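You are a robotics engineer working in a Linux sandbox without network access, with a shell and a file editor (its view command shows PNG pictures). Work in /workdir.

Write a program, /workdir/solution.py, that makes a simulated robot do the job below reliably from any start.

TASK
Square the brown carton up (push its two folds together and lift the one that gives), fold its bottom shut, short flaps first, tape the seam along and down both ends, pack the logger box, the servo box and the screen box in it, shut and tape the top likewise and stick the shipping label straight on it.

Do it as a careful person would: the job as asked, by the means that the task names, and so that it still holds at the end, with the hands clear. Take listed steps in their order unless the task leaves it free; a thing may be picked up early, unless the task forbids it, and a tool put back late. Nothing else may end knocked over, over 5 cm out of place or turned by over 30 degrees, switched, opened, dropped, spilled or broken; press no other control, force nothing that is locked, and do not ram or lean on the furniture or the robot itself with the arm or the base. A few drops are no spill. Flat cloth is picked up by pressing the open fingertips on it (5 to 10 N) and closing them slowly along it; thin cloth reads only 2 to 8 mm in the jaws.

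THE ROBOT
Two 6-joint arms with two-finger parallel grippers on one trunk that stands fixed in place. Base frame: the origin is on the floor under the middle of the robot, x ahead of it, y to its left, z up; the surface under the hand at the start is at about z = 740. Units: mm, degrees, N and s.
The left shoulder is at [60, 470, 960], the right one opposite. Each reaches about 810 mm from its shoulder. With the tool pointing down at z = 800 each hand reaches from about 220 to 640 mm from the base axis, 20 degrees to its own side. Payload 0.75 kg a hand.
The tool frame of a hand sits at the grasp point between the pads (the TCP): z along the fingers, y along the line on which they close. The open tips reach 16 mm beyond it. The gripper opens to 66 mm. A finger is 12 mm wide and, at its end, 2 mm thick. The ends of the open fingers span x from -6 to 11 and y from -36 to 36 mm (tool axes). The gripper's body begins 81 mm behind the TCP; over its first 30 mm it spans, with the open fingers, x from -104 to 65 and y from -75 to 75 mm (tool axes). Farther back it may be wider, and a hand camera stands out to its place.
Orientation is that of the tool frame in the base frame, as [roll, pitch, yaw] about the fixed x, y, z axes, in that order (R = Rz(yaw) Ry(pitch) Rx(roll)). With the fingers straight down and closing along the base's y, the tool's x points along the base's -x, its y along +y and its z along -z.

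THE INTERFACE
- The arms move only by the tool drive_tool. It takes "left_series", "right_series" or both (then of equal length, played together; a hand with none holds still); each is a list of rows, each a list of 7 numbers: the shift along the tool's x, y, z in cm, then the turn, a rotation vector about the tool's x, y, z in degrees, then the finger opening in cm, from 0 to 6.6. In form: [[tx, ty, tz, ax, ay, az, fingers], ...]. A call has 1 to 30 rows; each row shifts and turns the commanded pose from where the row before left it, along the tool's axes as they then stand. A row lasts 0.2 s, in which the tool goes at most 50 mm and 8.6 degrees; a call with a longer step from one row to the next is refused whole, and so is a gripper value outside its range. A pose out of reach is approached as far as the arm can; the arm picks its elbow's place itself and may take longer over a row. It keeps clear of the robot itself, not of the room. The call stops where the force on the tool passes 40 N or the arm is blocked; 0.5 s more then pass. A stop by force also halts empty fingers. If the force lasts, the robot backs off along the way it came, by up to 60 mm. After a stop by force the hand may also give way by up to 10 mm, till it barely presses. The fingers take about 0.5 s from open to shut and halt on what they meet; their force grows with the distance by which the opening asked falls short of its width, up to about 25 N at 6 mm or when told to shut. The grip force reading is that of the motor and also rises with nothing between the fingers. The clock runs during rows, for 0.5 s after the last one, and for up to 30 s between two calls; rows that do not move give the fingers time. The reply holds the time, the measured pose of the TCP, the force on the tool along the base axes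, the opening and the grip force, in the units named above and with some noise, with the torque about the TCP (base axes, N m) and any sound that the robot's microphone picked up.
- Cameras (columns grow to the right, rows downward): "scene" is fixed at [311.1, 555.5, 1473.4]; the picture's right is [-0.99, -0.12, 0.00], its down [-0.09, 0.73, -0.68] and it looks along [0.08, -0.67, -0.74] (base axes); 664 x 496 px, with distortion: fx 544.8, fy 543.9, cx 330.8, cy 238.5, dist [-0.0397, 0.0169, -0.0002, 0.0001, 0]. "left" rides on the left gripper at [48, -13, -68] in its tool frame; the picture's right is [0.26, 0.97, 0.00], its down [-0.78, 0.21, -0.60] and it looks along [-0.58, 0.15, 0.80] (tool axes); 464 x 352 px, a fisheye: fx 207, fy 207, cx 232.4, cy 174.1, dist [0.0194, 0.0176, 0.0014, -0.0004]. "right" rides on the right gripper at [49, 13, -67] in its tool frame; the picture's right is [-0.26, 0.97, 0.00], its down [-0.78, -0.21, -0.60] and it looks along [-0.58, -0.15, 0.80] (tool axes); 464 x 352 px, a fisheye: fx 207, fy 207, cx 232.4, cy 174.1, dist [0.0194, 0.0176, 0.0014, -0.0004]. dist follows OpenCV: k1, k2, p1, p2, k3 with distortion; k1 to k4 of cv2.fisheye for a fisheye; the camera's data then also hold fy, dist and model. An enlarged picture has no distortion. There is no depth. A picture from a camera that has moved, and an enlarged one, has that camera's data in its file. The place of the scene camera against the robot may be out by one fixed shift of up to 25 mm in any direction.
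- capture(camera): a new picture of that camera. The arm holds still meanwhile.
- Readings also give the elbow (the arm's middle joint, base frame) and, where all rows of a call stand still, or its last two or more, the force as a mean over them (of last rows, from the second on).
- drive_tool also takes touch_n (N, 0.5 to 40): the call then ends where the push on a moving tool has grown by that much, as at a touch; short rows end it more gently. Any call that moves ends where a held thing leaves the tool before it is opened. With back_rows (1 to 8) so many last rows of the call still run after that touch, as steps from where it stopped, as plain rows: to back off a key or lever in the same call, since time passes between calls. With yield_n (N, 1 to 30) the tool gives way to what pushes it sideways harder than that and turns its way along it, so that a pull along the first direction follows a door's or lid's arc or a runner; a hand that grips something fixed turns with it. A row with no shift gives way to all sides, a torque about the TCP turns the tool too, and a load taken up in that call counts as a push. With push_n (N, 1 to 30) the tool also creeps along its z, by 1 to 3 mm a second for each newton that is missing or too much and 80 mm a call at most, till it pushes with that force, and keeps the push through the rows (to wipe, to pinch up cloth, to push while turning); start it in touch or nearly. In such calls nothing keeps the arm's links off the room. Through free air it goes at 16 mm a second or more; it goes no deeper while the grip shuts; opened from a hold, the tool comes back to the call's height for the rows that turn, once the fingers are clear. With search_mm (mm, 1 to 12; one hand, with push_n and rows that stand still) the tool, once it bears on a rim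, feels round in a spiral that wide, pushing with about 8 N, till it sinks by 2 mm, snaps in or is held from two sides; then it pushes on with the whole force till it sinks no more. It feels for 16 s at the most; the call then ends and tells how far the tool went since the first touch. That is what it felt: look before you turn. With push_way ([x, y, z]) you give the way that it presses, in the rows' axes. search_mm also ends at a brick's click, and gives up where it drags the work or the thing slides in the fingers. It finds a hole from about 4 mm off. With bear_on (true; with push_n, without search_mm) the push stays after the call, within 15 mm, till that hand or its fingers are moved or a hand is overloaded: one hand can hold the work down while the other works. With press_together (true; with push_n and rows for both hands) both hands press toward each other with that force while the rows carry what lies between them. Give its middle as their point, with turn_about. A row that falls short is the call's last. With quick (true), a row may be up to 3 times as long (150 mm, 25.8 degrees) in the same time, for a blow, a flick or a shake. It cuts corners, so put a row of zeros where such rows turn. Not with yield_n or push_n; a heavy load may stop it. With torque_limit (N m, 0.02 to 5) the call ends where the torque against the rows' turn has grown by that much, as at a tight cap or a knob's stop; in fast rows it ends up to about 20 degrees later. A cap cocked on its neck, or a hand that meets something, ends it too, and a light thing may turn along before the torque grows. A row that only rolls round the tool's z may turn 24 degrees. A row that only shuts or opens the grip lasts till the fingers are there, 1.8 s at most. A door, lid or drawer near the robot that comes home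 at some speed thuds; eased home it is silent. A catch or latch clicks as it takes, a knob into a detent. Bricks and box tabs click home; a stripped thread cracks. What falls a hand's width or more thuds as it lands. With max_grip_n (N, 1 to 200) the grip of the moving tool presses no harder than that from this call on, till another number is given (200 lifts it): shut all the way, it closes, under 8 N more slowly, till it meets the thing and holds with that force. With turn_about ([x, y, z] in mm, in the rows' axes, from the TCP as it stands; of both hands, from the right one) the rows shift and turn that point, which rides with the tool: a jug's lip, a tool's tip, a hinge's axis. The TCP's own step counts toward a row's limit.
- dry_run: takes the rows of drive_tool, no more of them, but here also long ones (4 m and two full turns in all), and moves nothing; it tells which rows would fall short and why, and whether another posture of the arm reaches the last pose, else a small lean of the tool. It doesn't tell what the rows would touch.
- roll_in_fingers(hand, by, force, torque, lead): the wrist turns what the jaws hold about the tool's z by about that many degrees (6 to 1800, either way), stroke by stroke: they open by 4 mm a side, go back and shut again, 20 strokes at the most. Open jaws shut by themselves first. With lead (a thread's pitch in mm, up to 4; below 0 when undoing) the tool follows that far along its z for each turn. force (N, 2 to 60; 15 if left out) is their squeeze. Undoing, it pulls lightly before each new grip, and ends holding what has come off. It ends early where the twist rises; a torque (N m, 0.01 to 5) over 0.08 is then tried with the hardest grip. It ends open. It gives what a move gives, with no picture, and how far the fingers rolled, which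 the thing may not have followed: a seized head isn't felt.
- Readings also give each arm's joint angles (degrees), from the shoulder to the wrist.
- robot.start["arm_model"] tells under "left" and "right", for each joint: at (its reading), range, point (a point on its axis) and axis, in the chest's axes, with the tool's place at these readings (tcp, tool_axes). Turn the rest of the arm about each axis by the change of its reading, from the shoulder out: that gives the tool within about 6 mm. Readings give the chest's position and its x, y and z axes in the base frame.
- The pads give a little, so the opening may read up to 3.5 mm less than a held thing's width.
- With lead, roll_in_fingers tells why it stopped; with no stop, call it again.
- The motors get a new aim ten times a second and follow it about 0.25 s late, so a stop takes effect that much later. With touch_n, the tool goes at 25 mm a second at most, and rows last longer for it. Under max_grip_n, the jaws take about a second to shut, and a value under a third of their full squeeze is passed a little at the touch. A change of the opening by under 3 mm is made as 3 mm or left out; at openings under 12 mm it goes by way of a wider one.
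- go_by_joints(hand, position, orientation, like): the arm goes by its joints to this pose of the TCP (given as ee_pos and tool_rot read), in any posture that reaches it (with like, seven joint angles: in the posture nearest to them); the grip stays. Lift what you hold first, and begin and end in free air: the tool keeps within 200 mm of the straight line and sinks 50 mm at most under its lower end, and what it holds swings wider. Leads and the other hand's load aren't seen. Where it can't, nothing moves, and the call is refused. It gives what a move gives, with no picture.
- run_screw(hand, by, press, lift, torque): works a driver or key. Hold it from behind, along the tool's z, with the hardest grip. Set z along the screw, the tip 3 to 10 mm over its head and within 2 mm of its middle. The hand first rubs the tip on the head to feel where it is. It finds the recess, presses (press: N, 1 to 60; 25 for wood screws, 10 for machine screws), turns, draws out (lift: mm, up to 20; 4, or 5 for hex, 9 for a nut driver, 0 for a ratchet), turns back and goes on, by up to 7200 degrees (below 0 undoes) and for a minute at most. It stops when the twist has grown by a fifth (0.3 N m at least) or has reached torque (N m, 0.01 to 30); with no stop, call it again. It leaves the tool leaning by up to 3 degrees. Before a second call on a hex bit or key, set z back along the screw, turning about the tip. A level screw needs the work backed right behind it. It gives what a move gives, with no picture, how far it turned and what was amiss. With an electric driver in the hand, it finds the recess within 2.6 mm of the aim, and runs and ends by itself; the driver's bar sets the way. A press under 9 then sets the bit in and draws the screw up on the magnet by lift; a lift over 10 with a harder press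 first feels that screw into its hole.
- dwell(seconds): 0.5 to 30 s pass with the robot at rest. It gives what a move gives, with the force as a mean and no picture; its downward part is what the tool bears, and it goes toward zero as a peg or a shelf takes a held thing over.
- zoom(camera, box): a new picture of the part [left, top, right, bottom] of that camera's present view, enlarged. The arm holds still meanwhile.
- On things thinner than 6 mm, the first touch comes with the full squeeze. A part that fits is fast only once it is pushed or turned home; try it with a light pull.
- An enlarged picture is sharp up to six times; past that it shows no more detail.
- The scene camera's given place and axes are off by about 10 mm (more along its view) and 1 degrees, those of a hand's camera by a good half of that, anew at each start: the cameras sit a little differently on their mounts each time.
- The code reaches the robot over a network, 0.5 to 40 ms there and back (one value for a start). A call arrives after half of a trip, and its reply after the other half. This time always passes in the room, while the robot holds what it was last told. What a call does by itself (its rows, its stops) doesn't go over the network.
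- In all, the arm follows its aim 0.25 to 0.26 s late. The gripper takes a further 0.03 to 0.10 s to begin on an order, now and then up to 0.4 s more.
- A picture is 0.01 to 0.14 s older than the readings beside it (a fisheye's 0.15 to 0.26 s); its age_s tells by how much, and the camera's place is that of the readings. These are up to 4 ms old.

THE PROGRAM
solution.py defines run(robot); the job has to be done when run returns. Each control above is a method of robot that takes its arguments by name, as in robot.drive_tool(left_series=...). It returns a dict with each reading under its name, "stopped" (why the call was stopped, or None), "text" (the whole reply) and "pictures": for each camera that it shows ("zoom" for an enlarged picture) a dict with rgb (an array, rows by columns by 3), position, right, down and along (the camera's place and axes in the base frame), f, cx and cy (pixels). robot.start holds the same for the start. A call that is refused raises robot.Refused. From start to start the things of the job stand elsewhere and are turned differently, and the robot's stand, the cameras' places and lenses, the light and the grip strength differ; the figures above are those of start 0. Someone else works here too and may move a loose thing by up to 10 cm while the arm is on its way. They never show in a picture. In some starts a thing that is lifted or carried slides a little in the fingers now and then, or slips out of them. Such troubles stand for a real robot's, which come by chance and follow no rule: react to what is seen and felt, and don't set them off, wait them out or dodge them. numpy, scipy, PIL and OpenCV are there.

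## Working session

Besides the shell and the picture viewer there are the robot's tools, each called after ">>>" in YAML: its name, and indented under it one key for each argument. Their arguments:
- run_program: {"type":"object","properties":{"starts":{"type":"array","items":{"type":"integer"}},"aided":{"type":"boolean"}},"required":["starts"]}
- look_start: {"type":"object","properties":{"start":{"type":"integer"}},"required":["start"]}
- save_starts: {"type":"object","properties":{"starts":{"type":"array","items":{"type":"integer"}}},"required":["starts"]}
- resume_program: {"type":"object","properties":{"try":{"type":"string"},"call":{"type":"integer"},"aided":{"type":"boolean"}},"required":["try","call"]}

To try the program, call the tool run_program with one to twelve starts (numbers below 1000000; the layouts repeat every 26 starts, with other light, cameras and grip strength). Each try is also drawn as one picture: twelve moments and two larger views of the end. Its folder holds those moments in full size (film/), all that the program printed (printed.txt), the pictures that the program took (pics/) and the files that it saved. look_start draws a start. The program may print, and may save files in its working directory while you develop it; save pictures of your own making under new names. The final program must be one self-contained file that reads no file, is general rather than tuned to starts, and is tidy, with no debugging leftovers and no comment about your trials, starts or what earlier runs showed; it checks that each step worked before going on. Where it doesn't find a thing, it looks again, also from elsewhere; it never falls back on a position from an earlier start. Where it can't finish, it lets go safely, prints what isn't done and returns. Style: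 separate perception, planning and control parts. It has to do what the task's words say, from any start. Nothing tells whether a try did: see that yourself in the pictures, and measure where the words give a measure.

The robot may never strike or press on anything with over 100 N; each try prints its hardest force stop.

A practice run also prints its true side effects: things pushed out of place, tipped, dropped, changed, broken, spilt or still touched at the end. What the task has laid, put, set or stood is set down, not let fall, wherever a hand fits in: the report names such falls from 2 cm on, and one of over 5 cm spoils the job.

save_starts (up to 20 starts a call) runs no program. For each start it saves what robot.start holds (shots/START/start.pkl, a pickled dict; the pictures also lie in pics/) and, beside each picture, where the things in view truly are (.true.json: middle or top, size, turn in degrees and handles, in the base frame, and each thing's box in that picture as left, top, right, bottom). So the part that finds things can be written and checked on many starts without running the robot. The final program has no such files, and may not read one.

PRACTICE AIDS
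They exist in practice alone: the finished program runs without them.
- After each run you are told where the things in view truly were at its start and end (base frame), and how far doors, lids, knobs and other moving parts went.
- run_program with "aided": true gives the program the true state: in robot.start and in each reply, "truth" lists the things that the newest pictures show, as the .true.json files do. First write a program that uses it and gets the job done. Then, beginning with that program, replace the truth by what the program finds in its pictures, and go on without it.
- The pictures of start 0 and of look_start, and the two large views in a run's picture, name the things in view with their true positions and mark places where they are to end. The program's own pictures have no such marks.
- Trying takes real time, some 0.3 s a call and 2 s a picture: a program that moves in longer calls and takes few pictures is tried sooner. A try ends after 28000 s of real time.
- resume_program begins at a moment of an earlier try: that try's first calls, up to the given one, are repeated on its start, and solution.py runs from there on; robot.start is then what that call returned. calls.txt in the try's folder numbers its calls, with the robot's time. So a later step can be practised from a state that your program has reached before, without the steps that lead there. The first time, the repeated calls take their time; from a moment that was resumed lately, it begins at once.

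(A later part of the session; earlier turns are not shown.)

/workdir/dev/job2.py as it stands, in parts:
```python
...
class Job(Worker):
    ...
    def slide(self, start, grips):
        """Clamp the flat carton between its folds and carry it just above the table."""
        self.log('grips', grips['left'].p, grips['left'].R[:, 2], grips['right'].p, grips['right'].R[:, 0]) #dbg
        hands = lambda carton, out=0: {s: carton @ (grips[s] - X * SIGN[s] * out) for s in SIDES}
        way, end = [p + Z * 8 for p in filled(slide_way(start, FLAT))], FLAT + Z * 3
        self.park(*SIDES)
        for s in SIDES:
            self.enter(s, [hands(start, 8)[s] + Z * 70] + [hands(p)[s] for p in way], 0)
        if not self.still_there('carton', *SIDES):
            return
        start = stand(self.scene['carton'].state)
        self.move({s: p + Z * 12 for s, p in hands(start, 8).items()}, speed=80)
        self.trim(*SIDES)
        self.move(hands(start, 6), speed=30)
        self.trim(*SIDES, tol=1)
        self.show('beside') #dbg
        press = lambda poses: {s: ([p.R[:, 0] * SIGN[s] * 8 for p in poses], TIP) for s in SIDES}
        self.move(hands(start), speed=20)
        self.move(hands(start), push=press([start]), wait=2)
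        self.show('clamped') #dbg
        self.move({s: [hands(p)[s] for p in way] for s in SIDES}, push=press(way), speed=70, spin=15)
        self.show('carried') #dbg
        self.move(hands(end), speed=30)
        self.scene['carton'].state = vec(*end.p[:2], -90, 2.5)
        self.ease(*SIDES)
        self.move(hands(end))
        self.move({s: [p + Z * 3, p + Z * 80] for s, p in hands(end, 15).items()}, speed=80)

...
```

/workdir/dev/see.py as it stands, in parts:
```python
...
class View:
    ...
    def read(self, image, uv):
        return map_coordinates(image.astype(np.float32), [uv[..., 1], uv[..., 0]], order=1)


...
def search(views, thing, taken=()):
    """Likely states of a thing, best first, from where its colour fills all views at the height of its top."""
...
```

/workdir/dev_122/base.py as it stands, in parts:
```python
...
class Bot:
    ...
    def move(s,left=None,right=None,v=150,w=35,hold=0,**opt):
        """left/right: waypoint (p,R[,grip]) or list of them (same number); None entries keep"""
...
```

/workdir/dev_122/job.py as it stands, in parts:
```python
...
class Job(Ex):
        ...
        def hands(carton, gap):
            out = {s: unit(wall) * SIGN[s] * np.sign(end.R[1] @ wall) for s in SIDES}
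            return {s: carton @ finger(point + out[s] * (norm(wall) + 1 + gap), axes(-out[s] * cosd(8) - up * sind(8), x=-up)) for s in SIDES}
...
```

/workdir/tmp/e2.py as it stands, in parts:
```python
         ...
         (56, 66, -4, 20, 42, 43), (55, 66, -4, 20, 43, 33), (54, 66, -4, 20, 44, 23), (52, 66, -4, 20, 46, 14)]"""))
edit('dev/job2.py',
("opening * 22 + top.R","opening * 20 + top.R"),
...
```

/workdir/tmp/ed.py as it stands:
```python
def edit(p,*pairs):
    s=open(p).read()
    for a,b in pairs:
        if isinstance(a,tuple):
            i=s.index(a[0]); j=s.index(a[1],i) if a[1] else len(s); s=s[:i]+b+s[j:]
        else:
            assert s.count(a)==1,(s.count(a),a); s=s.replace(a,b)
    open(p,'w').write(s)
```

```bash
cd /workdir && grep -E "slide |see carton|shift|carried|dragged|pressed|RETRY|push |=====" runs/125_start2102/log.txt | sed 's/ c\[[^]]*\] fw\[[^]]*\]//; s/ vz[-0-9.]*//; s/ top [-0-9 ]*$//; s/\.0\b//g; s/ [0-9]*s\]/]/' | cut -c1-150 | head -60; grep -n "def plan_slide" -B14 -A40 dev/ways.py
```

```text
[0] ===== finding the things
[66]   see carton [467.6 -16.2 -110.7 2.5] share 0.95 
[66] ===== making room
[132] slide True 25.00
[141]   see carton [467.6 -14.3 -110.5 2.4] share 0.91 
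[152] carried | L [314 194 763] e[-7 -9 2 -1 -1 -2] F[0 1 -4] g0 | R [320 -183 770] e[-5 9 2 1 -1 1] F[5 3 -3] g0
[167]   see carton [324 80 -90 2.5] share 0.02 
[174]   see carton [464.2 -16.1 -109.6 2.5] share 0.96 
[174] slide False 25.00
[179]   see carton [462.6 -18.4 -109.7 2.5] share 1.00 
[184] pressed | R [436 -89 767] e[-1 -0 4 0 0 1] F[-5 -5 17] g50
[185] dragged | R [364 -34 768] e[-16 15 5 1 -0 2] F[7 8 -0] g50
[185]    shift [-57.7 39.6 0]
[192]   see carton [427.9 10.5 -113.3 2.5] share 0.94 
[192] slide True 25.00
[201]   see carton [427.7 11.4 -113.1 2.4] share 0.90 
[212] carried | L [318 194 763] e[-6 -9 2 -0 -0 -2] F[3 -1 -4] g0 | R [319 -183 771] e[-7 9 3 0 -0 2] F[-1 -0 -1] g0
[227]   see carton [324 80 -90 2.5] share 0.52 
[234]   see carton [427.1 9.2 -113.3 2.6] share 0.95 
[234] slide False 25.00
[239]   see carton [425.4 6.8 -113.4 2.5] share 1.00 
[244] pressed | R [395 -63 767] e[-1 -1 4 -0 0 1] F[-2 -3 22] g50
[245] dragged | R [322 -10 768] e[-16 12 5 1 -0 2] F[-8 -14 6] g50
[245]    shift [-57.7 39.6 0]
[252]   see carton [380.5 44.6 -113.1 2.6] share 0.96 
[252] slide True 25.00
[261]   see carton [379.7 44.9 -112.7 2.5] share 0.91 
[272] carried | L [317 194 763] e[-7 -9 2 -1 0 -1] F[0 0 -4] g0 | R [322 -181 773] e[-4 10 5 1 -0 1] F[-3 -2 -1] g0
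[281]   see carton [377.7 39.8 -112.3 2.6] share 0.94 
[281] slide False 25.00
[286]   see carton [376.3 38.5 -112.4 2.5] share 1.00 
[290] pressed | R [347 -33 767] e[-0 -2 4 -0 0 -0] F[-10 -13 19] g50
[291] dragged | R [294 13 767] e[2 2 4 0 -0 -0] F[-1 -15 12] g50
[291]    shift [-56 42 0]
[298]   see carton [331 83.4 -111.6 2.6] share 0.80 
[298] slide True 22.00
[307]   see carton [330.2 83.1 -111.4 2.6] share 0.74 
[318] carried | L [347 192 766] e[-7 -11 5 -1 -0 -2] F[3 -1 -3] g0 | R [351 -180 771] e[-6 12 3 1 -0 1] F[-5 -2 -0] g0
[327]   see carton [330.1 82.2 -111.2 2.6] share 0.81 
[327] RETRY the flat carton does not come to the middle
[345]   see carton [330.1 82.2 -111.2 2.6] share 0.81 
[351]   see carton [329.6 82.4 -111.2 2.6] share 0.77 
[351] slide True 22.00
[361]   see carton [328.9 82.5 -111 2.6] share 0.74 
[371] carried | L [353 201 760] e[-1 -1 -1 0 -0 -1] F[5 5 -4] g0 | R [355 -188 768] e[-1 3 -0 -0 0 1] F[3 -4 -2] g0
[380]   see carton [325.4 78.2 -90.6 2.6] share 0.95 
[401] ===== squaring the carton
[427]   see carton [326.1 78.3 -90.6 2.4] share 0.98 
[469]   see carton [327 90.1 -89.9 92.6] share 0.87 
[469] ===== standing the carton up
[491]   see carton [327 0.3 0.5 89.3 -2.7 -0.8 -2.2 -1.3] share 0.71 
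[491] ===== folding the short bottom flaps
[497]   see carton [327.4 -0.7 0.5 89.3 -0.7 -0.6 -2.2 -1] share 0.79 
[540]   see carton [324.9 0.8 0.6 89.6 51 79.5 -2.1 79.7] share 0.86 
[540] ===== shutting and taping the bottom
[545]   see carton [323.3 -0.4 0.8 89.5 50.6 79.5 -0.8 80] share 0.63 
[564]   see carton [352.1 -56.9 -101 89.1 50.9 79.5 -0.7 80.9] share 0.86 
[573]   see carton [350.9 -55.4 -101.1 89.3 49.9 79.5 -0.1 81.3] share 0.81 
[604]   see carton [352.6 -53.8 -100.8 88.9 89.7 90 90 90] share 0.99 
[689] ===== turning the carton on its end
217-def fold_tips(side, out=0, z=0, v=0, tilt=47):
218-    """A shut hand at the left or right fold of the flat carton, out from it and z above the table."""
219-    s = SIGN[side]
220-    return finger(vec(75 - s * (186 + out), v, z), axes(s * X * sind(tilt) - Z * cosd(tilt), x=-Y))
221-
222-
223-def plan_towing(start):
224-    """(hand, its path, its opening) to drag the flat carton a little toward the middle."""
225-    middle = start.at(75, 0, 2 * BOARD)
226-    side = min(SIDES, key=lambda s: norm(middle - shoulder(s)))
227-    press = finger(middle, turn(Z * bearing(side, middle)) @ DOWN)
228-    return side, [press + Z * 90, press, press + unit(FLAT.p - start.p) * 70], 50
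229-
230-
231:def plan_slide(start, blocks):
232-    """How roomy it is to clamp the flat carton between its folds, and each hand's pose on it."""
233-    found = []
234-    for v in (0, -30, 30):
235-        grips, worst, way = {}, 25, slide_way(start, FLAT)
236-        tips = {'left': [fold_tips('left', 0, 2, v)],
237-                'right': [finger(vec(264 + 2 * roll, v, 5), axes(-X * sind(20) - Z * cosd(20), x=roll * X)) for roll in (1, -1)]}
238-        options = {s: [tip.turned(Z * yaw, tip.at(TIP)) + X * SIGN[s] * -abs(yaw) / 30 for yaw in (0, 15, -15, 30, -30) for tip in tips[s]] for s in SIDES}
239-        for side in SIDES:
240-            def merit(grip):
241-                near = start @ (grip - X * SIGN[side] * 8)
242-                return min(posture(side, [near + Z * 50] + [p @ grip for p in way])[0], 25, 1.5 * path_room(side, [near, start @ grip], blocks, 0))
243-            grips[side] = max(options[side], key=merit)
244-            worst = min(worst, merit(grips[side]))
245-        found.append((worst - abs(v) / 10, grips))
246-    return max(found, key=lambda f: f[0])
247-
248-
249-HALF_WIDTH, LABEL_X = 76.75, 33
250-PINCH = [(135, 56, 56, 32, 38, 66), (116, 56, 55, 30, 38, 66), (106, 57, 54, 28, 38, 66), (95, 58, 49, 26, 38, 66),
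251-         (85, 60, 44, 24, 38, 66), (77, 61, 35, 22, 38, 66), (70, 62, 27, 20, 38, 66), (66, 62, 18, 20, 38, 66),
252-         (63, 62, 8, 20, 38, 66), (60, 63, -3, 20, 38, 66), (58, 65, -4, 20, 40, 60), (57, 66, -4, 20, 41, 52),
253-         (56, 66, -4, 20, 42, 43), (55, 66, -4, 20, 43, 33), (54, 66, -4, 20, 44, 23), (52, 66, -4, 20, 46, 14)]
254-
255-
256-TURNING = (345, 30, -92)
257-
258-
259-def bench(z):
260-    """Where the opening has to be for the tape gun to reach along the seam and down both ends."""
261-    return stand((350, -55, -102) if z > 870 else (385, -35, -104), z)
262-
263-
264-def flap_point(side, angle, r=FLAP, a=0, off=0):
265-    """Point on the outer face of the near (-1) or far (1) long flap, r from its crease and a along the seam."""
266-    return vec(side * (HALF_WIDTH - r * sind(angle) + (1.75 + off) * cosd(angle)), a, r * cosd(angle) + (1.75 + off) * sind(angle))
267-
268-
269-def across(slope):
270-    """Axes of the left hand when it points over the near long wall, sloping down."""
271-    return axes(X * cosd(slope) - Z * sind(slope), x=Y)
```

```bash
cd /workdir && cat > tmp/sl.py <<'E'
import glob,re,numpy as np
n=0
for f in sorted(glob.glob('runs/1[12]*_start*/log.txt')):
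    L=open(f).read().split('\n'); out=[]
    for i,l in enumerate(L):
        if '] carried |' in l:
            e=[np.array(x.split(),float) for x in re.findall(r' e\[([^]]*)\]',l)]
            bad=np.hypot(*(e[0][:2]-e[1][:2]))>11
            out.append('X' if bad else '.'); n+=1
    if 'X' in out: print(f[5:-8],''.join(out))
print(n)
E
python tmp/sl.py; grep -E "beside|clamped|carried|tip on" runs/125_start2102/log.txt | head -16 | sed 's/ c\[[^]]*\] fw\[[^]]*\]//; s/ vz[-0-9.]*//; s/ top [-0-9 ]*$//; s/\.0\b//g; s/ [0-9]*s\]/]/' | cut -c1-150; grep -h "tip on" runs/12[35]*/log.txt | awk '{printf "%s/%s ",$(NF-1),$NF}'
```

```text
113_start63 XXXXX
113_start65 X.
113_start73 X.
115_start119 X.
116_start128 X.
125_start2093 X.
125_start2095 X.
125_start2098 X.
125_start2102 XXXX.
78
[149] beside | L [509 107 753] e[-1 -0 0 0 0 -0] F[-4 2 -0] g0 | R [370 -276 760] e[-1 -1 -0 -0 -0 0] F[2 2 -2] g0
[151] clamped | L [508 100 756] e[1 -2 3 -0 -0 -0] F[16 0 -4] g0 | R [373 -267 760] e[-1 2 0 0 -0 0] F[4 -5 -1] g0
[152] carried | L [314 194 763] e[-7 -9 2 -1 -1 -2] F[0 1 -4] g0 | R [320 -183 770] e[-5 9 2 1 -1 1] F[5 3 -3] g0
[209] beside | L [477 130 753] e[-1 -0 0 0 -0 0] F[8 -4 -4] g0 | R [317 -246 759] e[-3 -1 -1 -0 0 0] F[-0 1 -5] g0
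[211] clamped | L [473 121 755] e[-3 -4 2 0 0 -0] F[-2 7 -1] g0 | R [320 -239 760] e[-2 1 -0 -0 0 0] F[-3 -6 2] g0
[212] carried | L [318 194 763] e[-6 -9 2 -0 -0 -2] F[3 -1 -4] g0 | R [319 -183 771] e[-7 9 3 0 -0 2] F[-1 -0 -1] g0
[269] beside | L [429 163 754] e[0 -0 1 -0 -0 -0] F[-1 -0 -1] g0 | R [275 -212 760] e[0 1 0 0 0 0] F[5 3 -4] g0
[271] clamped | L [425 154 754] e[-2 -4 2 -0 -0 -0] F[-2 7 1] g0 | R [276 -207 761] e[-1 0 1 -0 -0 0] F[-0 -4 -1] g0
[272] carried | L [317 194 763] e[-7 -9 2 -1 0 -1] F[0 0 -4] g0 | R [322 -181 773] e[-4 10 5 1 -0 1] F[-3 -2 -1] g0
[315] beside | L [404 192 754] e[-1 -0 1 -0 -0 0] F[10 -1 -4] g0 | R [260 -186 760] e[0 1 0 0 -0 -0] F[4 4 -3] g0
[317] clamped | L [400 185 754] e[-2 -1 1 -0 0 -0] F[3 6 -2] g0 | R [262 -181 761] e[0 1 1 0 -0 -0] F[0 -3 -3] g0
[318] carried | L [347 192 766] e[-7 -11 5 -1 -0 -2] F[3 -1 -3] g0 | R [351 -180 771] e[-6 12 3 1 -0 1] F[-5 -2 -0] g0
[368] beside | L [402 194 751] e[-2 2 -2 0 0 0] F[-1 0 -3] g0 | R [258 -190 760] e[-2 -1 -0 0 0 0] F[-1 0 -2] g0
[370] clamped | L [398 185 752] e[-3 -2 -1 0 0 -0] F[-2 8 1] g0 | R [261 -181 760] e[-1 2 0 0 0 0] F[-3 -5 -2] g0
[371] carried | L [353 201 760] e[-1 -1 -1 0 -0 -1] F[5 5 -4] g0 | R [355 -188 768] e[-1 3 -0 -0 0 1] F[3 -4 -2] g0
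[430] tip on table 0.02 -0.07
1.27/0.77 1.17/0.20 1.12/0.13 1.93/0.04 0.97/0.48 1.92/-0.34 1.04/0.37 0.69/0.55 2.20/0.11 0.16/-0.41 1.36/0.64 0.18/-0.03 0.57/0.13 1.66/-0.15 0.99/-0.16 1.09/0.06 0.26/0.03 1.25/0.04 1.42/0.20 0.35/0.86 0.02/-0.07 0.88/0.45 0.77/0.05 1.36/-0.10 
```

```bash
cd /workdir && cat > tmp/sl.py <<'E'
import glob,re,numpy as np
R=[]
for f in sorted(glob.glob('runs/1[12]*_start*/log.txt')):
    L=[l for l in open(f).read().split('\n') if re.search(r'\] (beside|clamped|carried) \||tip on',l)]
    tip=[l for l in L if 'tip on' in l]; tip=tip[0].split()[-2:] if tip else ['0','0']
    for i,l in enumerate(L):
        if '] carried |' in l:
            E=[[np.array(x.split(),float) for x in re.findall(r' e\[([^]]*)\]',k)] for k in L[i-2:i+1]]
            P=[[np.array(x.split(),float) for x in re.findall(r' [LR] \[([^]]*)\]',k)] for k in L[i-2:i+1]]
            bad=np.hypot(*(E[2][0][:2]-E[2][1][:2]))>11
            R.append((bad,P[0][0][2],P[1][0][2],P[0][1][2],P[1][1][2],E[1][0][2],E[1][1][2],float(tip[0]),float(tip[1]),f[5:-8],*P[1][0][:2]))
for r in R:
    if r[0]: print('X',r[1:])
G=np.array([r[1:9] for r in R if not r[0]]); print(len(G),G.mean(0).round(1),G.std(0).round(1)); print(np.unique(G[:,1],return_counts=True))
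E
python tmp/sl.py | sed 's/np.float64//g; s/[()]//g; s/\.0\b//g'; grep -n "def move" -A62 dev/core.py
```

```text
X 752, 752, 774, 773, -1, 13, 0, 0, '113_start63', 320, -56
X 754, 751, 781, 777, -2, 16, 0, 0, '113_start63', 322, -60
X 763, 753, 786, 784, 0, 24, 0, 0, '113_start63', 323, -65
X 753, 752, 760, 761, -1, 1, 0, 0, '113_start63', 280, -105
X 755, 756, 760, 761, 3, 1, 0, 0, '113_start63', 305, -83
X 753, 753, 760, 760, 0, 0, 2.09, -0.18, '113_start65', 435, -62
X 758, 758, 771, 771, 2, 0, 0.65, 0.82, '113_start73', 347, 131
X 753, 753, 760, 760, 0, -0, 0.46, -0.04, '115_start119', 416, 69
X 753, 752, 762, 760, -1, 0, 0.93, 0.16, '116_start128', 337, -1
X 755, 755, 760, 761, 2, 1, 1.66, -0.15, '125_start2093', 433, -63
X 753, 752, 760, 761, -1, 1, 0.99, -0.16, '125_start2095', 417, 69
X 753, 752, 760, 761, -1, 1, 1.25, 0.04, '125_start2098', 317, 67
X 753, 756, 760, 760, 3, 0, 0.02, -0.07, '125_start2102', 508, 100
X 753, 755, 759, 760, 2, -0, 0.02, -0.07, '125_start2102', 473, 121
X 754, 754, 760, 761, 2, 1, 0.02, -0.07, '125_start2102', 425, 154
X 754, 754, 760, 761, 1, 1, 0.02, -0.07, '125_start2102', 400, 185
62 [ 7.532e+02  7.532e+02  7.601e+02  7.598e+02 -2.000e-01 -3.000e-01
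  7.000e-01  1.000e-01] [4.1 4.4 1.8 1.  0.9 0.8 0.7 0.4]
array[751., 752., 753., 754., 787.], array[ 2, 27, 21, 11,  1]
303:    def move(self, paths, speed=150, spin=30, grip={}, push={}, wait=0, relax=True, **options):
304-        """Move the hands together through their lists of poses; False if the robot stopped on the way.
305-
306-        push gives a hand's force (one, or one for each pose) and the point of the tool at which it acts."""
307-        paths = {s: p if isinstance(p, list) else [p] for s, p in paths.items()}
308-        count = max(map(len, paths.values()))
309-        goals = {s: [(self[s].goal, self[s].strain)] for s in paths}
310-        for i in range(count):
311-            ends = {s: (p[min(i, len(p) - 1)] or goals[s][-1][0], np.r_[self[s].fix, np.broadcast_to(push.get(s, self[s].push)[0], (count, 3))[i]])
312-                    for s, p in paths.items()}
313-            steps = [ends[s][0].minus(goals[s][-1][0]) + (ends[s][1] - goals[s][-1][1])[:6] for s in paths]
314-            n = int(np.ceil(max(max(norm(d[:3]) / speed, norm(d[3:]) / spin, .01) for d in steps) * 5 - 1e-6))
315-            for s in paths:
316-                (pose, before), (end, after) = goals[s][-1], ends[s]
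317-                goals[s] += [(pose.toward(end, k / n), before + (after - before) * k / n) for k in range(1, n + 1)]
318-        plan = {}
319-        for s in paths:
320-            arm = self[s]
321-            arm.grip, arm.strain = grip.get(s, arm.grip), goals[s][-1][1]
322-            arm.push = (arm.strain[6:], push.get(s, arm.push)[1])
323-            plan[s] = [(arm.goal, arm.aim, arm.lead, arm.sent)]
324-            for goal, strain in goals[s][1:] + goals[s][-1:] * (wait + relax):
325-                plan[s].append((goal, *arm.command(goal, strain, *plan[s][-1][1:3])))
326-            if relax:
327-                plan[s].append((goal, *arm.command(goal, strain, plan[s][-1][1], None)))
328-        return self.play(plan, options)
329-
330-    def play(self, plan, options, tries=3):
331-        """Send each hand's list of (goal, joints, lead, command), which begins with its present state."""
332-        lists = list(plan.values())
333-        for i in reversed(range(1, len(lists[0]))):
334-            steps = [rows[i][3].minus(rows[i - 1][3]) for rows in lists]
335-            n = int(max(max(norm(d[:3]) / 45, norm(d[3:]) / 8) for d in steps)) + 1
336-            for rows in lists:
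337-                rows[i:i] = [(*rows[i][:3], rows[i - 1][3].toward(rows[i][3], k / n)) for k in range(1, n)]
338-        for first in range(0, len(lists[0]) - 1, 30):
339-            part = {s: rows[first:first + 31] for s, rows in plan.items()}
340-            series = {s + '_series': [[*(a[3].local(b[3].p) / 10).tolist(), *rotvec(a[3].R.T @ b[3].R).tolist(), self[s].grip / 10]
341-                                      for a, b in zip(rows, rows[1:])] for s, rows in part.items()}
342-            before = {s: self[s].reading for s in SIDES}
343-            reply = self.call('drive_tool', **series, **options)
344-            stopped, last = reply['stopped'] or '', len(series[next(iter(series))])
345-            short = [s for s in part if f'{s} hand out of reach' in reply['text']]
346-            row = min(last, int(found[1])) if (found := re.search(r'in row (\d+)', stopped)) else last
347-            for s, rows in part.items():
348-                arm = self[s]
349-                arm.goal, arm.aim, arm.lead, arm.sent = rows[row]
350-                if s in short:
351-                    arm.goal, arm.aim, arm.sent = arm.pose, arm.q, arm.sent.nudged(arm.error)
352-            halted = [s for s in SIDES if f'({s} hand)' in stopped] or list(part)
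353-            if 'left the tool' in stopped and tries:
354-                for s in halted:
355-                    self[s].sent = before[s].nudged(part[s][row - 1][3].minus(part[s][0][3])) if s in part else before[s]
356-                rest = {s: [(*rows[first + row][:3], self[s].sent)] + rows[first + row:] for s, rows in plan.items()}
357-                return self.play(rest, options, tries - 1)
358-            for s in {*halted, *part} if stopped else ():
359-                self[s].settle()
360-            if stopped or short:
361-                return False
362-        return True
363-
364-    def trim(self, *sides, tol=1.2, free=(), tries=3):
365-        """Correct what is left between the hands and their goals, but for the free directions."""
```

```bash
cd /workdir && python - <<'E'
import sys; sys.path.insert(0,'tmp')
from ed import edit
edit('dev/job2.py',
('''        press = lambda poses: {s: ([p.R[:, 0] * SIGN[s] * 8 for p in poses], TIP) for s in SIDES}
        self.move(hands(start), speed=20)
        self.move(hands(start), push=press([start]), wait=2)
''','''        press = lambda poses, down=0: {s: ([p.R[:, 0] * SIGN[s] * 8 - Z * down for p in poses], TIP) for s in SIDES}
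        self.move(hands(start - Z), speed=20)
        self.move(hands(start - Z), push=press([start], 1.5), wait=2)
'''))
E
cp stub.py solution.py; cat stub.py; python -c "
import sys; sys.path.insert(0,'dev'); import har"
```

```text
import sys; sys.path.insert(0,'/workdir/dev')
from har import *
def run(robot): Dev(robot).go()
```

>>> run_program:
  starts: [2106,2107,2108,2109,2110,2111,2112,2113,2114,2115,2116,2126]

```text
start 2106: the program ran to its end; ended at 1464 s after 1082 calls; force stops 2, the hardest at 48 N; side effects: parcel back top is still touched; parcel front top is still touched; parcel gun is still touched; picture: runs/131_start2106/film.png
truly, at the start (base frame, mm): brown carton middle [324.0, -44.0, 742.0], turned -94.0 degrees; logger box middle [542.0, 143.0, 760.0], turned -27.0 degrees; brown carton inside top [284.0, -41.0, 818.0], turned -94.0 degrees; servo box middle [605.0, -196.0, 757.0], turned 141.0 degrees; screen box middle [520.0, -31.0, 755.0], turned 75.0 degrees; shipping label middle [539.0, -322.0, 815.0], turned -87.0 degrees; brown carton back top flap middle [396.0, -200.0, 751.0], turned to 0.0 degrees (shut 90.0, open 0.0); brown carton back wall middle [312.0, -194.0, 751.0], turned to 178.0 degrees (shut 90.0, open 0.0); label feeder middle [565.0, -320.0, 777.0], turned -87.0 degrees; brown carton back bottom flap middle [229.0, -187.0, 751.0], turned to 0.0 degrees (shut 90.0, open 0.0); brown carton left bottom flap middle [247.0, -3.0, 748.0], turned to 0.0 degrees (shut 90.0, open 0.0); brown carton front top flap middle [407.0, -51.0, 742.0], turned to 0.0 degrees (shut 90.0, open 0.0); brown carton left wall middle [327.0, -9.0, 748.0], turned to 2.0 degrees (shut 90.0, open 0.0);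 brown carton front bottom flap middle [240.0, -38.0, 742.0], turned to 0.0 degrees (shut 90.0, open 0.0); brown carton left top flap middle [406.0, -16.0, 748.0], turned to 0.0 degrees (shut 90.0, open 0.0); red tape gun middle [458.0, -501.0, 769.0], turned 3.0 degrees
truly, at the end (base frame, mm): brown carton middle [401.0, 43.0, 787.0], turned -12.0 degrees; servo box middle [410.0, -63.0, 763.0], turned -11.0 degrees; screen box middle [368.0, -38.0, 801.0], turned -100.0 degrees; shipping label middle [539.0, -322.0, 815.0], turned -87.0 degrees; brown carton back top flap middle [383.0, -71.0, 835.0], turned to 87.8 degrees (shut 90.0, open 0.0); brown carton left top flap middle [316.0, -16.0, 829.0], turned to 89.6 degrees (shut 90.0, open 0.0); brown carton back wall middle [376.0, -109.0, 787.0], turned to 92.6 degrees (shut 90.0, open 0.0); brown carton front top flap middle [393.0, 6.0, 835.0], turned to 87.7 degrees (shut 90.0, open 0.0); brown carton left wall middle [279.0, -10.0, 787.0], turned to 87.4 degrees (shut 90.0, open 0.0); brown carton right top flap middle [460.0, -49.0, 829.0], turned to 89.6 degrees (shut 90.0, open 0.0); red tape gun middle [417.0, -556.0, 767.0], turned -42.0 degrees; label feeder middle [565.0, -320.0, 777.0], turned -87.0 degrees
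truly, parts that move: brown carton back top flap turns from 90 (shut) to 0 (open) degrees: 0 at the start, -2 to 90.3 on the way, 87.8 at the end; brown carton back wall turns from 90 (shut) to 0 (open) degrees: 178 at the start, 45 to 178 on the way, 92.6 at the end; brown carton back bottom flap turns from 90 (shut) to 0 (open) degrees: 0 at the start, -1.9 to 90.3 on the way, 90 at the end; brown carton left bottom flap turns from 90 (shut) to 0 (open) degrees: 0 at the start, 0 to 94.2 on the way, 89.7 at the end; brown carton front top flap turns from 90 (shut) to 0 (open) degrees: 0 at the start, -3.8 to 90.3 on the way, 87.7 at the end; brown carton left wall turns from 90 (shut) to 0 (open) degrees: 2 at the start, 2 to 135 on the way, 87.4 at the end; brown carton front bottom flap turns from 90 (shut) to 0 (open) degrees: 0 at the start, 0 to 90.3 on the way, 90 at the end; brown carton left top flap turns from 90 (shut) to 0 (open) degrees: 0 at the start, 0 to 92.9 on the way, 89.6 at the end
FAILED shutting and taping the top: the fingers miss the tape gun retries 4 | 1082 calls 1464s sim 1668s real

start 2107: the program ran to its end; ended at 1301 s after 859 calls; force stops 0; side effects: none; picture: runs/131_start2107/film.png
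truly, at the start (base frame, mm): brown carton middle [347.0, -39.0, 742.0], turned -81.0 degrees; logger box middle [364.0, 184.0, 760.0], turned -50.0 degrees; brown carton inside top [308.0, -45.0, 818.0], turned -81.0 degrees; servo box middle [584.0, 179.0, 757.0], turned -78.0 degrees; screen box middle [569.0, -72.0, 755.0], turned -10.0 degrees; shipping label middle [603.0, -262.0, 815.0], turned -72.0 degrees; brown carton back wall middle [371.0, -187.0, 751.0], turned to 178.0 degrees (shut 90.0, open 0.0); brown carton back bottom flap middle [288.0, -200.0, 751.0], turned to 0.0 degrees (shut 90.0, open 0.0); brown carton front bottom flap middle [265.0, -52.0, 742.0], turned to 0.0 degrees (shut 90.0, open 0.0); brown carton back top flap middle [454.0, -174.0, 751.0], turned to 0.0 degrees (shut 90.0, open 0.0); brown carton left wall middle [342.0, -4.0, 748.0], turned to 2.0 degrees (shut 90.0, open 0.0); brown carton left bottom flap middle [263.0, -17.0, 748.0], turned to 0.0 degrees (shut 90.0, open 0.0); brown carton front top flap middle [430.0, -26.0, 742.0], turned to 0.0 degrees (shut 90.0, open 0.0); brown carton left top flap middle [421.0, 8.0, 748.0], turned to 0.0 degrees (shut 90.0, open 0.0); label feeder middle [628.0, -254.0, 777.0], turned -72.0 degrees
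truly, at the end (base frame, mm): brown carton middle [398.0, 40.0, 787.0], turned -13.0 degrees; shipping label middle [371.0, -67.0, 835.0], turned -104.0 degrees; brown carton back wall middle [361.0, -109.0, 787.0], turned to 89.0 degrees (shut 90.0, open 0.0); red tape gun middle [556.0, -482.0, 769.0], turned 13.0 degrees; brown carton back top flap middle [370.0, -72.0, 833.0], turned to 90.1 degrees (shut 90.0, open 0.0); brown carton left top flap middle [308.0, -19.0, 829.0], turned to 89.8 degrees (shut 90.0, open 0.0); brown carton right top flap middle [452.0, -51.0, 829.0], turned to 89.8 degrees (shut 90.0, open 0.0); yellow cloth middle [627.0, 392.0, 763.0], its own corners [[720.0, 402.0, 741.0], [681.0, 339.0, 741.0], [572.0, 351.0, 741.0], [597.0, 488.0, 750.0]], 22% lying open; label feeder middle [628.0, -254.0, 777.0], turned -72.0 degrees; brown carton right wall middle [489.0, -60.0, 787.0], turned to 91.0 degrees (shut 90.0, open 0.0); brown carton front top flap middle [390.0, 3.0, 833.0], turned to 90.2 degrees (shut 90.0, open 0.0); brown carton left wall middle [271.0, -10.0, 787.0], turned to 91.0 degrees (shut 90.0, open 0.0)
truly, parts that move: brown carton back wall turns from 90 (shut) to 0 (open) degrees: 178 at the start, 45 to 178 on the way, 89 at the end; brown carton back bottom flap turns from 90 (shut) to 0 (open) degrees: 0 at the start, -1.6 to 90.3 on the way, 90 at the end; brown carton front bottom flap turns from 90 (shut) to 0 (open) degrees: 0 at the start, 0 to 90.3 on the way, 90 at the end; brown carton back top flap turns from 90 (shut) to 0 (open) degrees: 0 at the start, -1.8 to 90.3 on the way, 90.1 at the end; brown carton left wall turns from 90 (shut) to 0 (open) degrees: 2 at the start, 2 to 135 on the way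, 91 at the end; brown carton left bottom flap turns from 90 (shut) to 0 (open) degrees: 0 at the start, 0 to 92 on the way, 89.7 at the end; brown carton front top flap turns from 90 (shut) to 0 (open) degrees: 0 at the start, -1.1 to 90.3 on the way, 90.2 at the end; brown carton left top flap turns from 90 (shut) to 0 (open) degrees: 0 at the start, -0.5 to 92.4 on the way, 89.8 at the end
ok retries 0 | 858 calls 1300s sim 1459s real

start 2108: the program ran to its end; ended at 1309 s after 872 calls; force stops 0; side effects: none; picture: runs/131_start2108/film.png
truly, at the start (base frame, mm): brown carton middle [377.0, -108.0, 742.0], turned -84.0 degrees; logger box middle [562.0, 185.0, 760.0], turned 179.0 degrees; brown carton inside top [338.0, -112.0, 818.0], turned -84.0 degrees; servo box middle [381.0, 85.0, 757.0], turned -163.0 degrees; screen box middle [584.0, -85.0, 755.0], turned -15.0 degrees; shipping label middle [630.0, -346.0, 815.0], turned -84.0 degrees; brown carton back top flap middle [476.0, -248.0, 751.0], turned to 0.0 degrees (shut 90.0, open 0.0); brown carton back wall middle [392.0, -257.0, 751.0], turned to 178.0 degrees (shut 90.0, open 0.0); label feeder middle [656.0, -343.0, 777.0], turned -84.0 degrees; red tape gun middle [432.0, -519.0, 769.0], turned -2.0 degrees; brown carton left wall middle [374.0, -73.0, 748.0], turned to 2.0 degrees (shut 90.0, open 0.0); brown carton left bottom flap middle [294.0, -81.0, 748.0], turned to 0.0 degrees (shut 90.0, open 0.0); brown carton back bottom flap middle [309.0, -265.0, 751.0], turned to 0.0 degrees (shut 90.0, open 0.0); brown carton left top flap middle [454.0, -65.0, 748.0], turned to 0.0 degrees (shut 90.0, open 0.0); brown carton front bottom flap middle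 [294.0, -116.0, 742.0], turned to 0.0 degrees (shut 90.0, open 0.0); brown carton front top flap middle [461.0, -99.0, 742.0], turned to 0.0 degrees (shut 90.0, open 0.0)
truly, at the end (base frame, mm): brown carton middle [398.0, 37.0, 787.0], turned -14.0 degrees; shipping label middle [372.0, -69.0, 835.0], turned -104.0 degrees; red tape gun middle [436.0, -519.0, 769.0], turned -2.0 degrees; brown carton back wall middle [368.0, -114.0, 787.0], turned to 92.5 degrees (shut 90.0, open 0.0); brown carton back top flap middle [377.0, -77.0, 833.0], turned to 90.1 degrees (shut 90.0, open 0.0); yellow cloth middle [577.0, 342.0, 763.0], its own corners [[670.0, 352.0, 741.0], [631.0, 289.0, 741.0], [522.0, 301.0, 741.0], [547.0, 438.0, 750.0]], 22% lying open; brown carton right top flap middle [454.0, -57.0, 829.0], turned to 89.8 degrees (shut 90.0, open 0.0); brown carton left top flap middle [311.0, -19.0, 829.0], turned to 89.8 degrees (shut 90.0, open 0.0); brown carton back bottom flap middle [377.0, -77.0, 742.0], turned to 90.0 degrees (shut 90.0, open 0.0); label feeder middle [656.0, -343.0, 777.0], turned -84.0 degrees; brown carton right wall middle [491.0, -65.0, 787.0], turned to 87.5 degrees (shut 90.0, open 0.0); brown carton front top flap middle [389.0, 0.0, 833.0], turned to 90.1 degrees (shut 90.0, open 0.0); brown carton left wall middle [274.0, -12.0, 787.0], turned to 87.5 degrees (shut 90.0, open 0.0)
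truly, parts that move: brown carton back top flap turns from 90 (shut) to 0 (open) degrees: 0 at the start, -2 to 90.1 on the way, 90.1 at the end; brown carton back wall turns from 90 (shut) to 0 (open) degrees: 178 at the start, 45 to 178 on the way, 92.5 at the end; brown carton left wall turns from 90 (shut) to 0 (open) degrees: 2 at the start, 2 to 135 on the way, 87.5 at the end; brown carton left bottom flap turns from 90 (shut) to 0 (open) degrees: 0 at the start, 0 to 94.8 on the way, 89.7 at the end; brown carton back bottom flap turns from 90 (shut) to 0 (open) degrees: 0 at the start, -1.8 to 90.3 on the way, 90 at the end; brown carton left top flap turns from 90 (shut) to 0 (open) degrees: 0 at the start, 0 to 92.8 on the way, 89.8 at the end; brown carton front bottom flap turns from 90 (shut) to 0 (open) degrees: 0 at the start, 0 to 90.3 on the way, 90 at the end; brown carton front top flap turns from 90 (shut) to 0 (open) degrees: 0 at the start, -4.4 to 90.3 on the way, 90.1 at the end
ok retries 0 | 869 calls 1309s sim 1485s real

start 2109: the program ran to its end; ended at 1257 s after 847 calls; force stops 0; side effects: none; picture: runs/131_start2109/film.png
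truly, at the start (base frame, mm): brown carton middle [415.0, -155.0, 742.0], turned -90.0 degrees; logger box middle [556.0, 28.0, 760.0], turned -103.0 degrees; brown carton inside top [375.0, -155.0, 818.0], turned -90.0 degrees; servo box middle [569.0, 125.0, 757.0], turned 154.0 degrees; screen box middle [627.0, -256.0, 755.0], turned -9.0 degrees; shipping label middle [630.0, -380.0, 815.0], turned -90.0 degrees; brown carton back wall middle [415.0, -305.0, 751.0], turned to 178.0 degrees (shut 90.0, open 0.0); brown carton back bottom flap middle [331.0, -305.0, 751.0], turned to 0.0 degrees (shut 90.0, open 0.0); brown carton back top flap middle [499.0, -305.0, 751.0], turned to 0.0 degrees (shut 90.0, open 0.0); red tape gun middle [449.0, -546.0, 769.0], turned 10.0 degrees; brown carton front bottom flap middle [331.0, -155.0, 742.0], turned to 0.0 degrees (shut 90.0, open 0.0); brown carton front top flap middle [499.0, -155.0, 742.0], turned to 0.0 degrees (shut 90.0, open 0.0); brown carton left wall middle [415.0, -120.0, 748.0], turned to 2.0 degrees (shut 90.0, open 0.0); brown carton left bottom flap middle [335.0, -120.0, 748.0], turned to 0.0 degrees (shut 90.0, open 0.0); label feeder middle [656.0, -380.0, 777.0], turned -90.0 degrees; brown carton left top flap middle [495.0, -120.0, 748.0], turned to 0.0 degrees (shut 90.0, open 0.0)
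truly, at the end (base frame, mm): brown carton middle [398.0, 43.0, 787.0], turned -13.0 degrees; shipping label middle [374.0, -66.0, 835.0], turned -104.0 degrees; red tape gun middle [452.0, -549.0, 769.0], turned 10.0 degrees; brown carton back wall middle [370.0, -108.0, 787.0], turned to 92.6 degrees (shut 90.0, open 0.0); brown carton back top flap middle [378.0, -71.0, 833.0], turned to 90.1 degrees (shut 90.0, open 0.0); brown carton right top flap middle [455.0, -51.0, 829.0], turned to 89.8 degrees (shut 90.0, open 0.0); brown carton left top flap middle [312.0, -15.0, 829.0], turned to 89.8 degrees (shut 90.0, open 0.0); label feeder middle [656.0, -380.0, 777.0], turned -90.0 degrees; brown carton left wall middle [275.0, -8.0, 787.0], turned to 87.4 degrees (shut 90.0, open 0.0); brown carton right wall middle [493.0, -58.0, 787.0], turned to 87.4 degrees (shut 90.0, open 0.0); brown carton front top flap middle [389.0, 6.0, 833.0], turned to 90.1 degrees (shut 90.0, open 0.0)
truly, parts that move: brown carton back wall turns from 90 (shut) to 0 (open) degrees: 178 at the start, 45 to 178 on the way, 92.6 at the end; brown carton back bottom flap turns from 90 (shut) to 0 (open) degrees: 0 at the start, -2 to 90.3 on the way, 90 at the end; brown carton back top flap turns from 90 (shut) to 0 (open) degrees: 0 at the start, -1.8 to 90.3 on the way, 90.1 at the end; brown carton front bottom flap turns from 90 (shut) to 0 (open) degrees: 0 at the start, 0 to 90.3 on the way, 90 at the end; brown carton front top flap turns from 90 (shut) to 0 (open) degrees: 0 at the start, -3.6 to 90.3 on the way, 90.1 at the end; brown carton left wall turns from 90 (shut) to 0 (open) degrees: 2 at the start, 2 to 135 on the way, 87.4 at the end; brown carton left bottom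 flap turns from 90 (shut) to 0 (open) degrees: 0 at the start, 0 to 94.4 on the way, 89.7 at the end; brown carton left top flap turns from 90 (shut) to 0 (open) degrees: 0 at the start, 0 to 92.9 on the way, 89.8 at the end
ok retries 0 | 845 calls 1257s sim 1441s real

start 2110: the program ran to its end; ended at 1345 s after 923 calls; force stops 0; side effects: none; picture: runs/131_start2110/film.png
truly, at the start (base frame, mm): brown carton middle [371.0, -70.0, 742.0], turned -66.0 degrees; logger box middle [365.0, 207.0, 760.0], turned 55.0 degrees; brown carton inside top [335.0, -86.0, 818.0], turned -66.0 degrees; servo box middle [574.0, 119.0, 757.0], turned 179.0 degrees; screen box middle [638.0, -90.0, 755.0], turned -134.0 degrees; shipping label middle [626.0, -242.0, 815.0], turned -108.0 degrees; brown carton left top flap middle [430.0, -5.0, 748.0], turned to 0.0 degrees (shut 90.0, open 0.0); brown carton left wall middle [357.0, -38.0, 748.0], turned to 2.0 degrees (shut 90.0, open 0.0); brown carton front top flap middle [448.0, -36.0, 742.0], turned to 0.0 degrees (shut 90.0, open 0.0); brown carton back bottom flap middle [355.0, -241.0, 751.0], turned to 0.0 degrees (shut 90.0, open 0.0); brown carton front bottom flap middle [295.0, -103.0, 742.0], turned to 0.0 degrees (shut 90.0, open 0.0); brown carton left bottom flap middle [284.0, -70.0, 748.0], turned to 0.0 degrees (shut 90.0, open 0.0); brown carton back wall middle [432.0, -207.0, 751.0], turned to 178.0 degrees (shut 90.0, open 0.0); brown carton back top flap middle [508.0, -173.0, 751.0], turned to 0.0 degrees (shut 90.0, open 0.0); yellow cloth middle [627.0, 392.0, 763.0], its own corners [[720.0, 402.0, 741.0], [681.0, 339.0, 741.0], [572.0, 351.0, 741.0], [597.0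, 488.0, 750.0]], 22% lying open; label feeder middle [651.0, -249.0, 777.0], turned -108.0 degrees
truly, at the end (base frame, mm): brown carton middle [413.0, 41.0, 787.0], turned -14.0 degrees; shipping label middle [381.0, -62.0, 835.0], turned -104.0 degrees; red tape gun middle [503.0, -479.0, 769.0], turned -13.0 degrees; brown carton back wall middle [370.0, -107.0, 787.0], turned to 87.6 degrees (shut 90.0, open 0.0); brown carton back top flap middle [379.0, -70.0, 833.0], turned to 90.1 degrees (shut 90.0, open 0.0); brown carton right top flap middle [463.0, -49.0, 829.0], turned to 89.8 degrees (shut 90.0, open 0.0); brown carton left top flap middle [320.0, -17.0, 829.0], turned to 89.8 degrees (shut 90.0, open 0.0); yellow cloth middle [627.0, 392.0, 763.0], its own corners [[720.0, 402.0, 741.0], [681.0, 339.0, 741.0], [572.0, 351.0, 741.0], [597.0, 488.0, 750.0]], 22% lying open; brown carton back bottom flap middle [379.0, -70.0, 742.0], turned to 90.0 degrees (shut 90.0, open 0.0); brown carton right wall middle [500.0, -60.0, 787.0], turned to 92.4 degrees (shut 90.0, open 0.0); brown carton front top flap middle [404.0, 4.0, 833.0], turned to 90.2 degrees (shut 90.0, open 0.0); brown carton left wall middle [283.0, -6.0, 787.0], turned to 92.4 degrees (shut 90.0, open 0.0)
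truly, parts that move: brown carton left top flap turns from 90 (shut) to 0 (open) degrees: 0 at the start, 0 to 93.1 on the way, 89.8 at the end; brown carton left wall turns from 90 (shut) to 0 (open) degrees: 2 at the start, 2 to 135 on the way, 92.4 at the end; brown carton front top flap turns from 90 (shut) to 0 (open) degrees: 0 at the start, -3.5 to 90.3 on the way, 90.2 at the end; brown carton back bottom flap turns from 90 (shut) to 0 (open) degrees: 0 at the start, -1.7 to 90.3 on the way, 90 at the end; brown carton front bottom flap turns from 90 (shut) to 0 (open) degrees: 0 at the start, 0 to 90.3 on the way, 90 at the end; brown carton left bottom flap turns from 90 (shut) to 0 (open) degrees: 0 at the start, 0 to 93.4 on the way, 89.7 at the end; brown carton back wall turns from 90 (shut) to 0 (open) degrees: 178 at the start, 45 to 178 on the way, 87.6 at the end; brown carton back top flap turns from 90 (shut) to 0 (open) degrees: 0 at the start, -2.3 to 90.2 on the way, 90.1 at the end
ok retries 0 | 921 calls 1345s sim 1507s real

start 2111: the program ran to its end; ended at 1298 s after 886 calls; force stops 0; side effects: none; picture: runs/131_start2111/film.png
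truly, at the start (base frame, mm): brown carton middle [393.0, -117.0, 742.0], turned -103.0 degrees; logger box middle [413.0, 154.0, 760.0], turned 134.0 degrees; brown carton inside top [354.0, -108.0, 818.0], turned -103.0 degrees; servo box middle [567.0, 37.0, 757.0], turned 65.0 degrees; screen box middle [604.0, -143.0, 755.0], turned 43.0 degrees; shipping label middle [563.0, -310.0, 815.0], turned -98.0 degrees; brown carton back wall middle [359.0, -263.0, 751.0], turned to 178.0 degrees (shut 90.0, open 0.0); brown carton back bottom flap middle [277.0, -244.0, 751.0], turned to 0.0 degrees (shut 90.0, open 0.0); brown carton left bottom flap middle [323.0, -65.0, 748.0], turned to 0.0 degrees (shut 90.0, open 0.0); brown carton back top flap middle [441.0, -282.0, 751.0], turned to 0.0 degrees (shut 90.0, open 0.0); brown carton front bottom flap middle [311.0, -98.0, 742.0], turned to 0.0 degrees (shut 90.0, open 0.0); brown carton left wall middle [400.0, -83.0, 748.0], turned to 2.0 degrees (shut 90.0, open 0.0); brown carton front top flap middle [474.0, -136.0, 742.0], turned to 0.0 degrees (shut 90.0, open 0.0); brown carton left top flap middle [478.0, -101.0, 748.0], turned to 0.0 degrees (shut 90.0, open 0.0); label feeder middle [588.0, -313.0, 777.0], turned -98.0 degrees; red tape gun middle [451.0, -471.0, 769.0], turned -3.0 degrees
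truly, at the end (base frame, mm): brown carton middle [402.0, 38.0, 787.0], turned -13.0 degrees; shipping label middle [374.0, -69.0, 835.0], turned -104.0 degrees; red tape gun middle [464.0, -480.0, 769.0], turned -9.0 degrees; brown carton back wall middle [369.0, -112.0, 787.0], turned to 90.8 degrees (shut 90.0, open 0.0); brown carton back top flap middle [377.0, -75.0, 833.0], turned to 90.1 degrees (shut 90.0, open 0.0); label feeder middle [588.0, -313.0, 777.0], turned -98.0 degrees; yellow cloth middle [577.0, 343.0, 763.0], its own corners [[670.0, 352.0, 741.0], [631.0, 289.0, 741.0], [522.0, 301.0, 741.0], [547.0, 438.0, 750.0]], 22% lying open; brown carton right top flap middle [457.0, -54.0, 829.0], turned to 89.8 degrees (shut 90.0, open 0.0); brown carton left top flap middle [313.0, -20.0, 829.0], turned to 89.8 degrees (shut 90.0, open 0.0); brown carton back bottom flap middle [377.0, -75.0, 742.0], turned to 90.0 degrees (shut 90.0, open 0.0); brown carton left wall middle [276.0, -12.0, 787.0], turned to 89.2 degrees (shut 90.0, open 0.0); brown carton right wall middle [494.0, -63.0, 787.0], turned to 89.2 degrees (shut 90.0, open 0.0); brown carton front top flap middle [393.0, 1.0, 833.0], turned to 90.1 degrees (shut 90.0, open 0.0)
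truly, parts that move: brown carton back wall turns from 90 (shut) to 0 (open) degrees: 178 at the start, 45 to 178 on the way, 90.8 at the end; brown carton back bottom flap turns from 90 (shut) to 0 (open) degrees: 0 at the start, -1.6 to 90.3 on the way, 90 at the end; brown carton left bottom flap turns from 90 (shut) to 0 (open) degrees: 0 at the start, 0 to 94.9 on the way, 89.7 at the end; brown carton back top flap turns from 90 (shut) to 0 (open) degrees: 0 at the start, -1.9 to 90.3 on the way, 90.1 at the end; brown carton front bottom flap turns from 90 (shut) to 0 (open) degrees: 0 at the start, 0 to 90.3 on the way, 90 at the end; brown carton left wall turns from 90 (shut) to 0 (open) degrees: 2 at the start, 2 to 135 on the way, 89.2 at the end; brown carton front top flap turns from 90 (shut) to 0 (open) degrees: 0 at the start, -3.6 to 90.3 on the way, 90.1 at the end; brown carton left top flap turns from 90 (shut) to 0 (open) degrees: 0 at the start, 0 to 92 on the way, 89.8 at the end
ok retries 0 | 886 calls 1298s sim 1444s real

start 2112: the program ran to its end; ended at 1278 s after 857 calls; force stops 0; side effects: none; picture: runs/131_start2112/film.png
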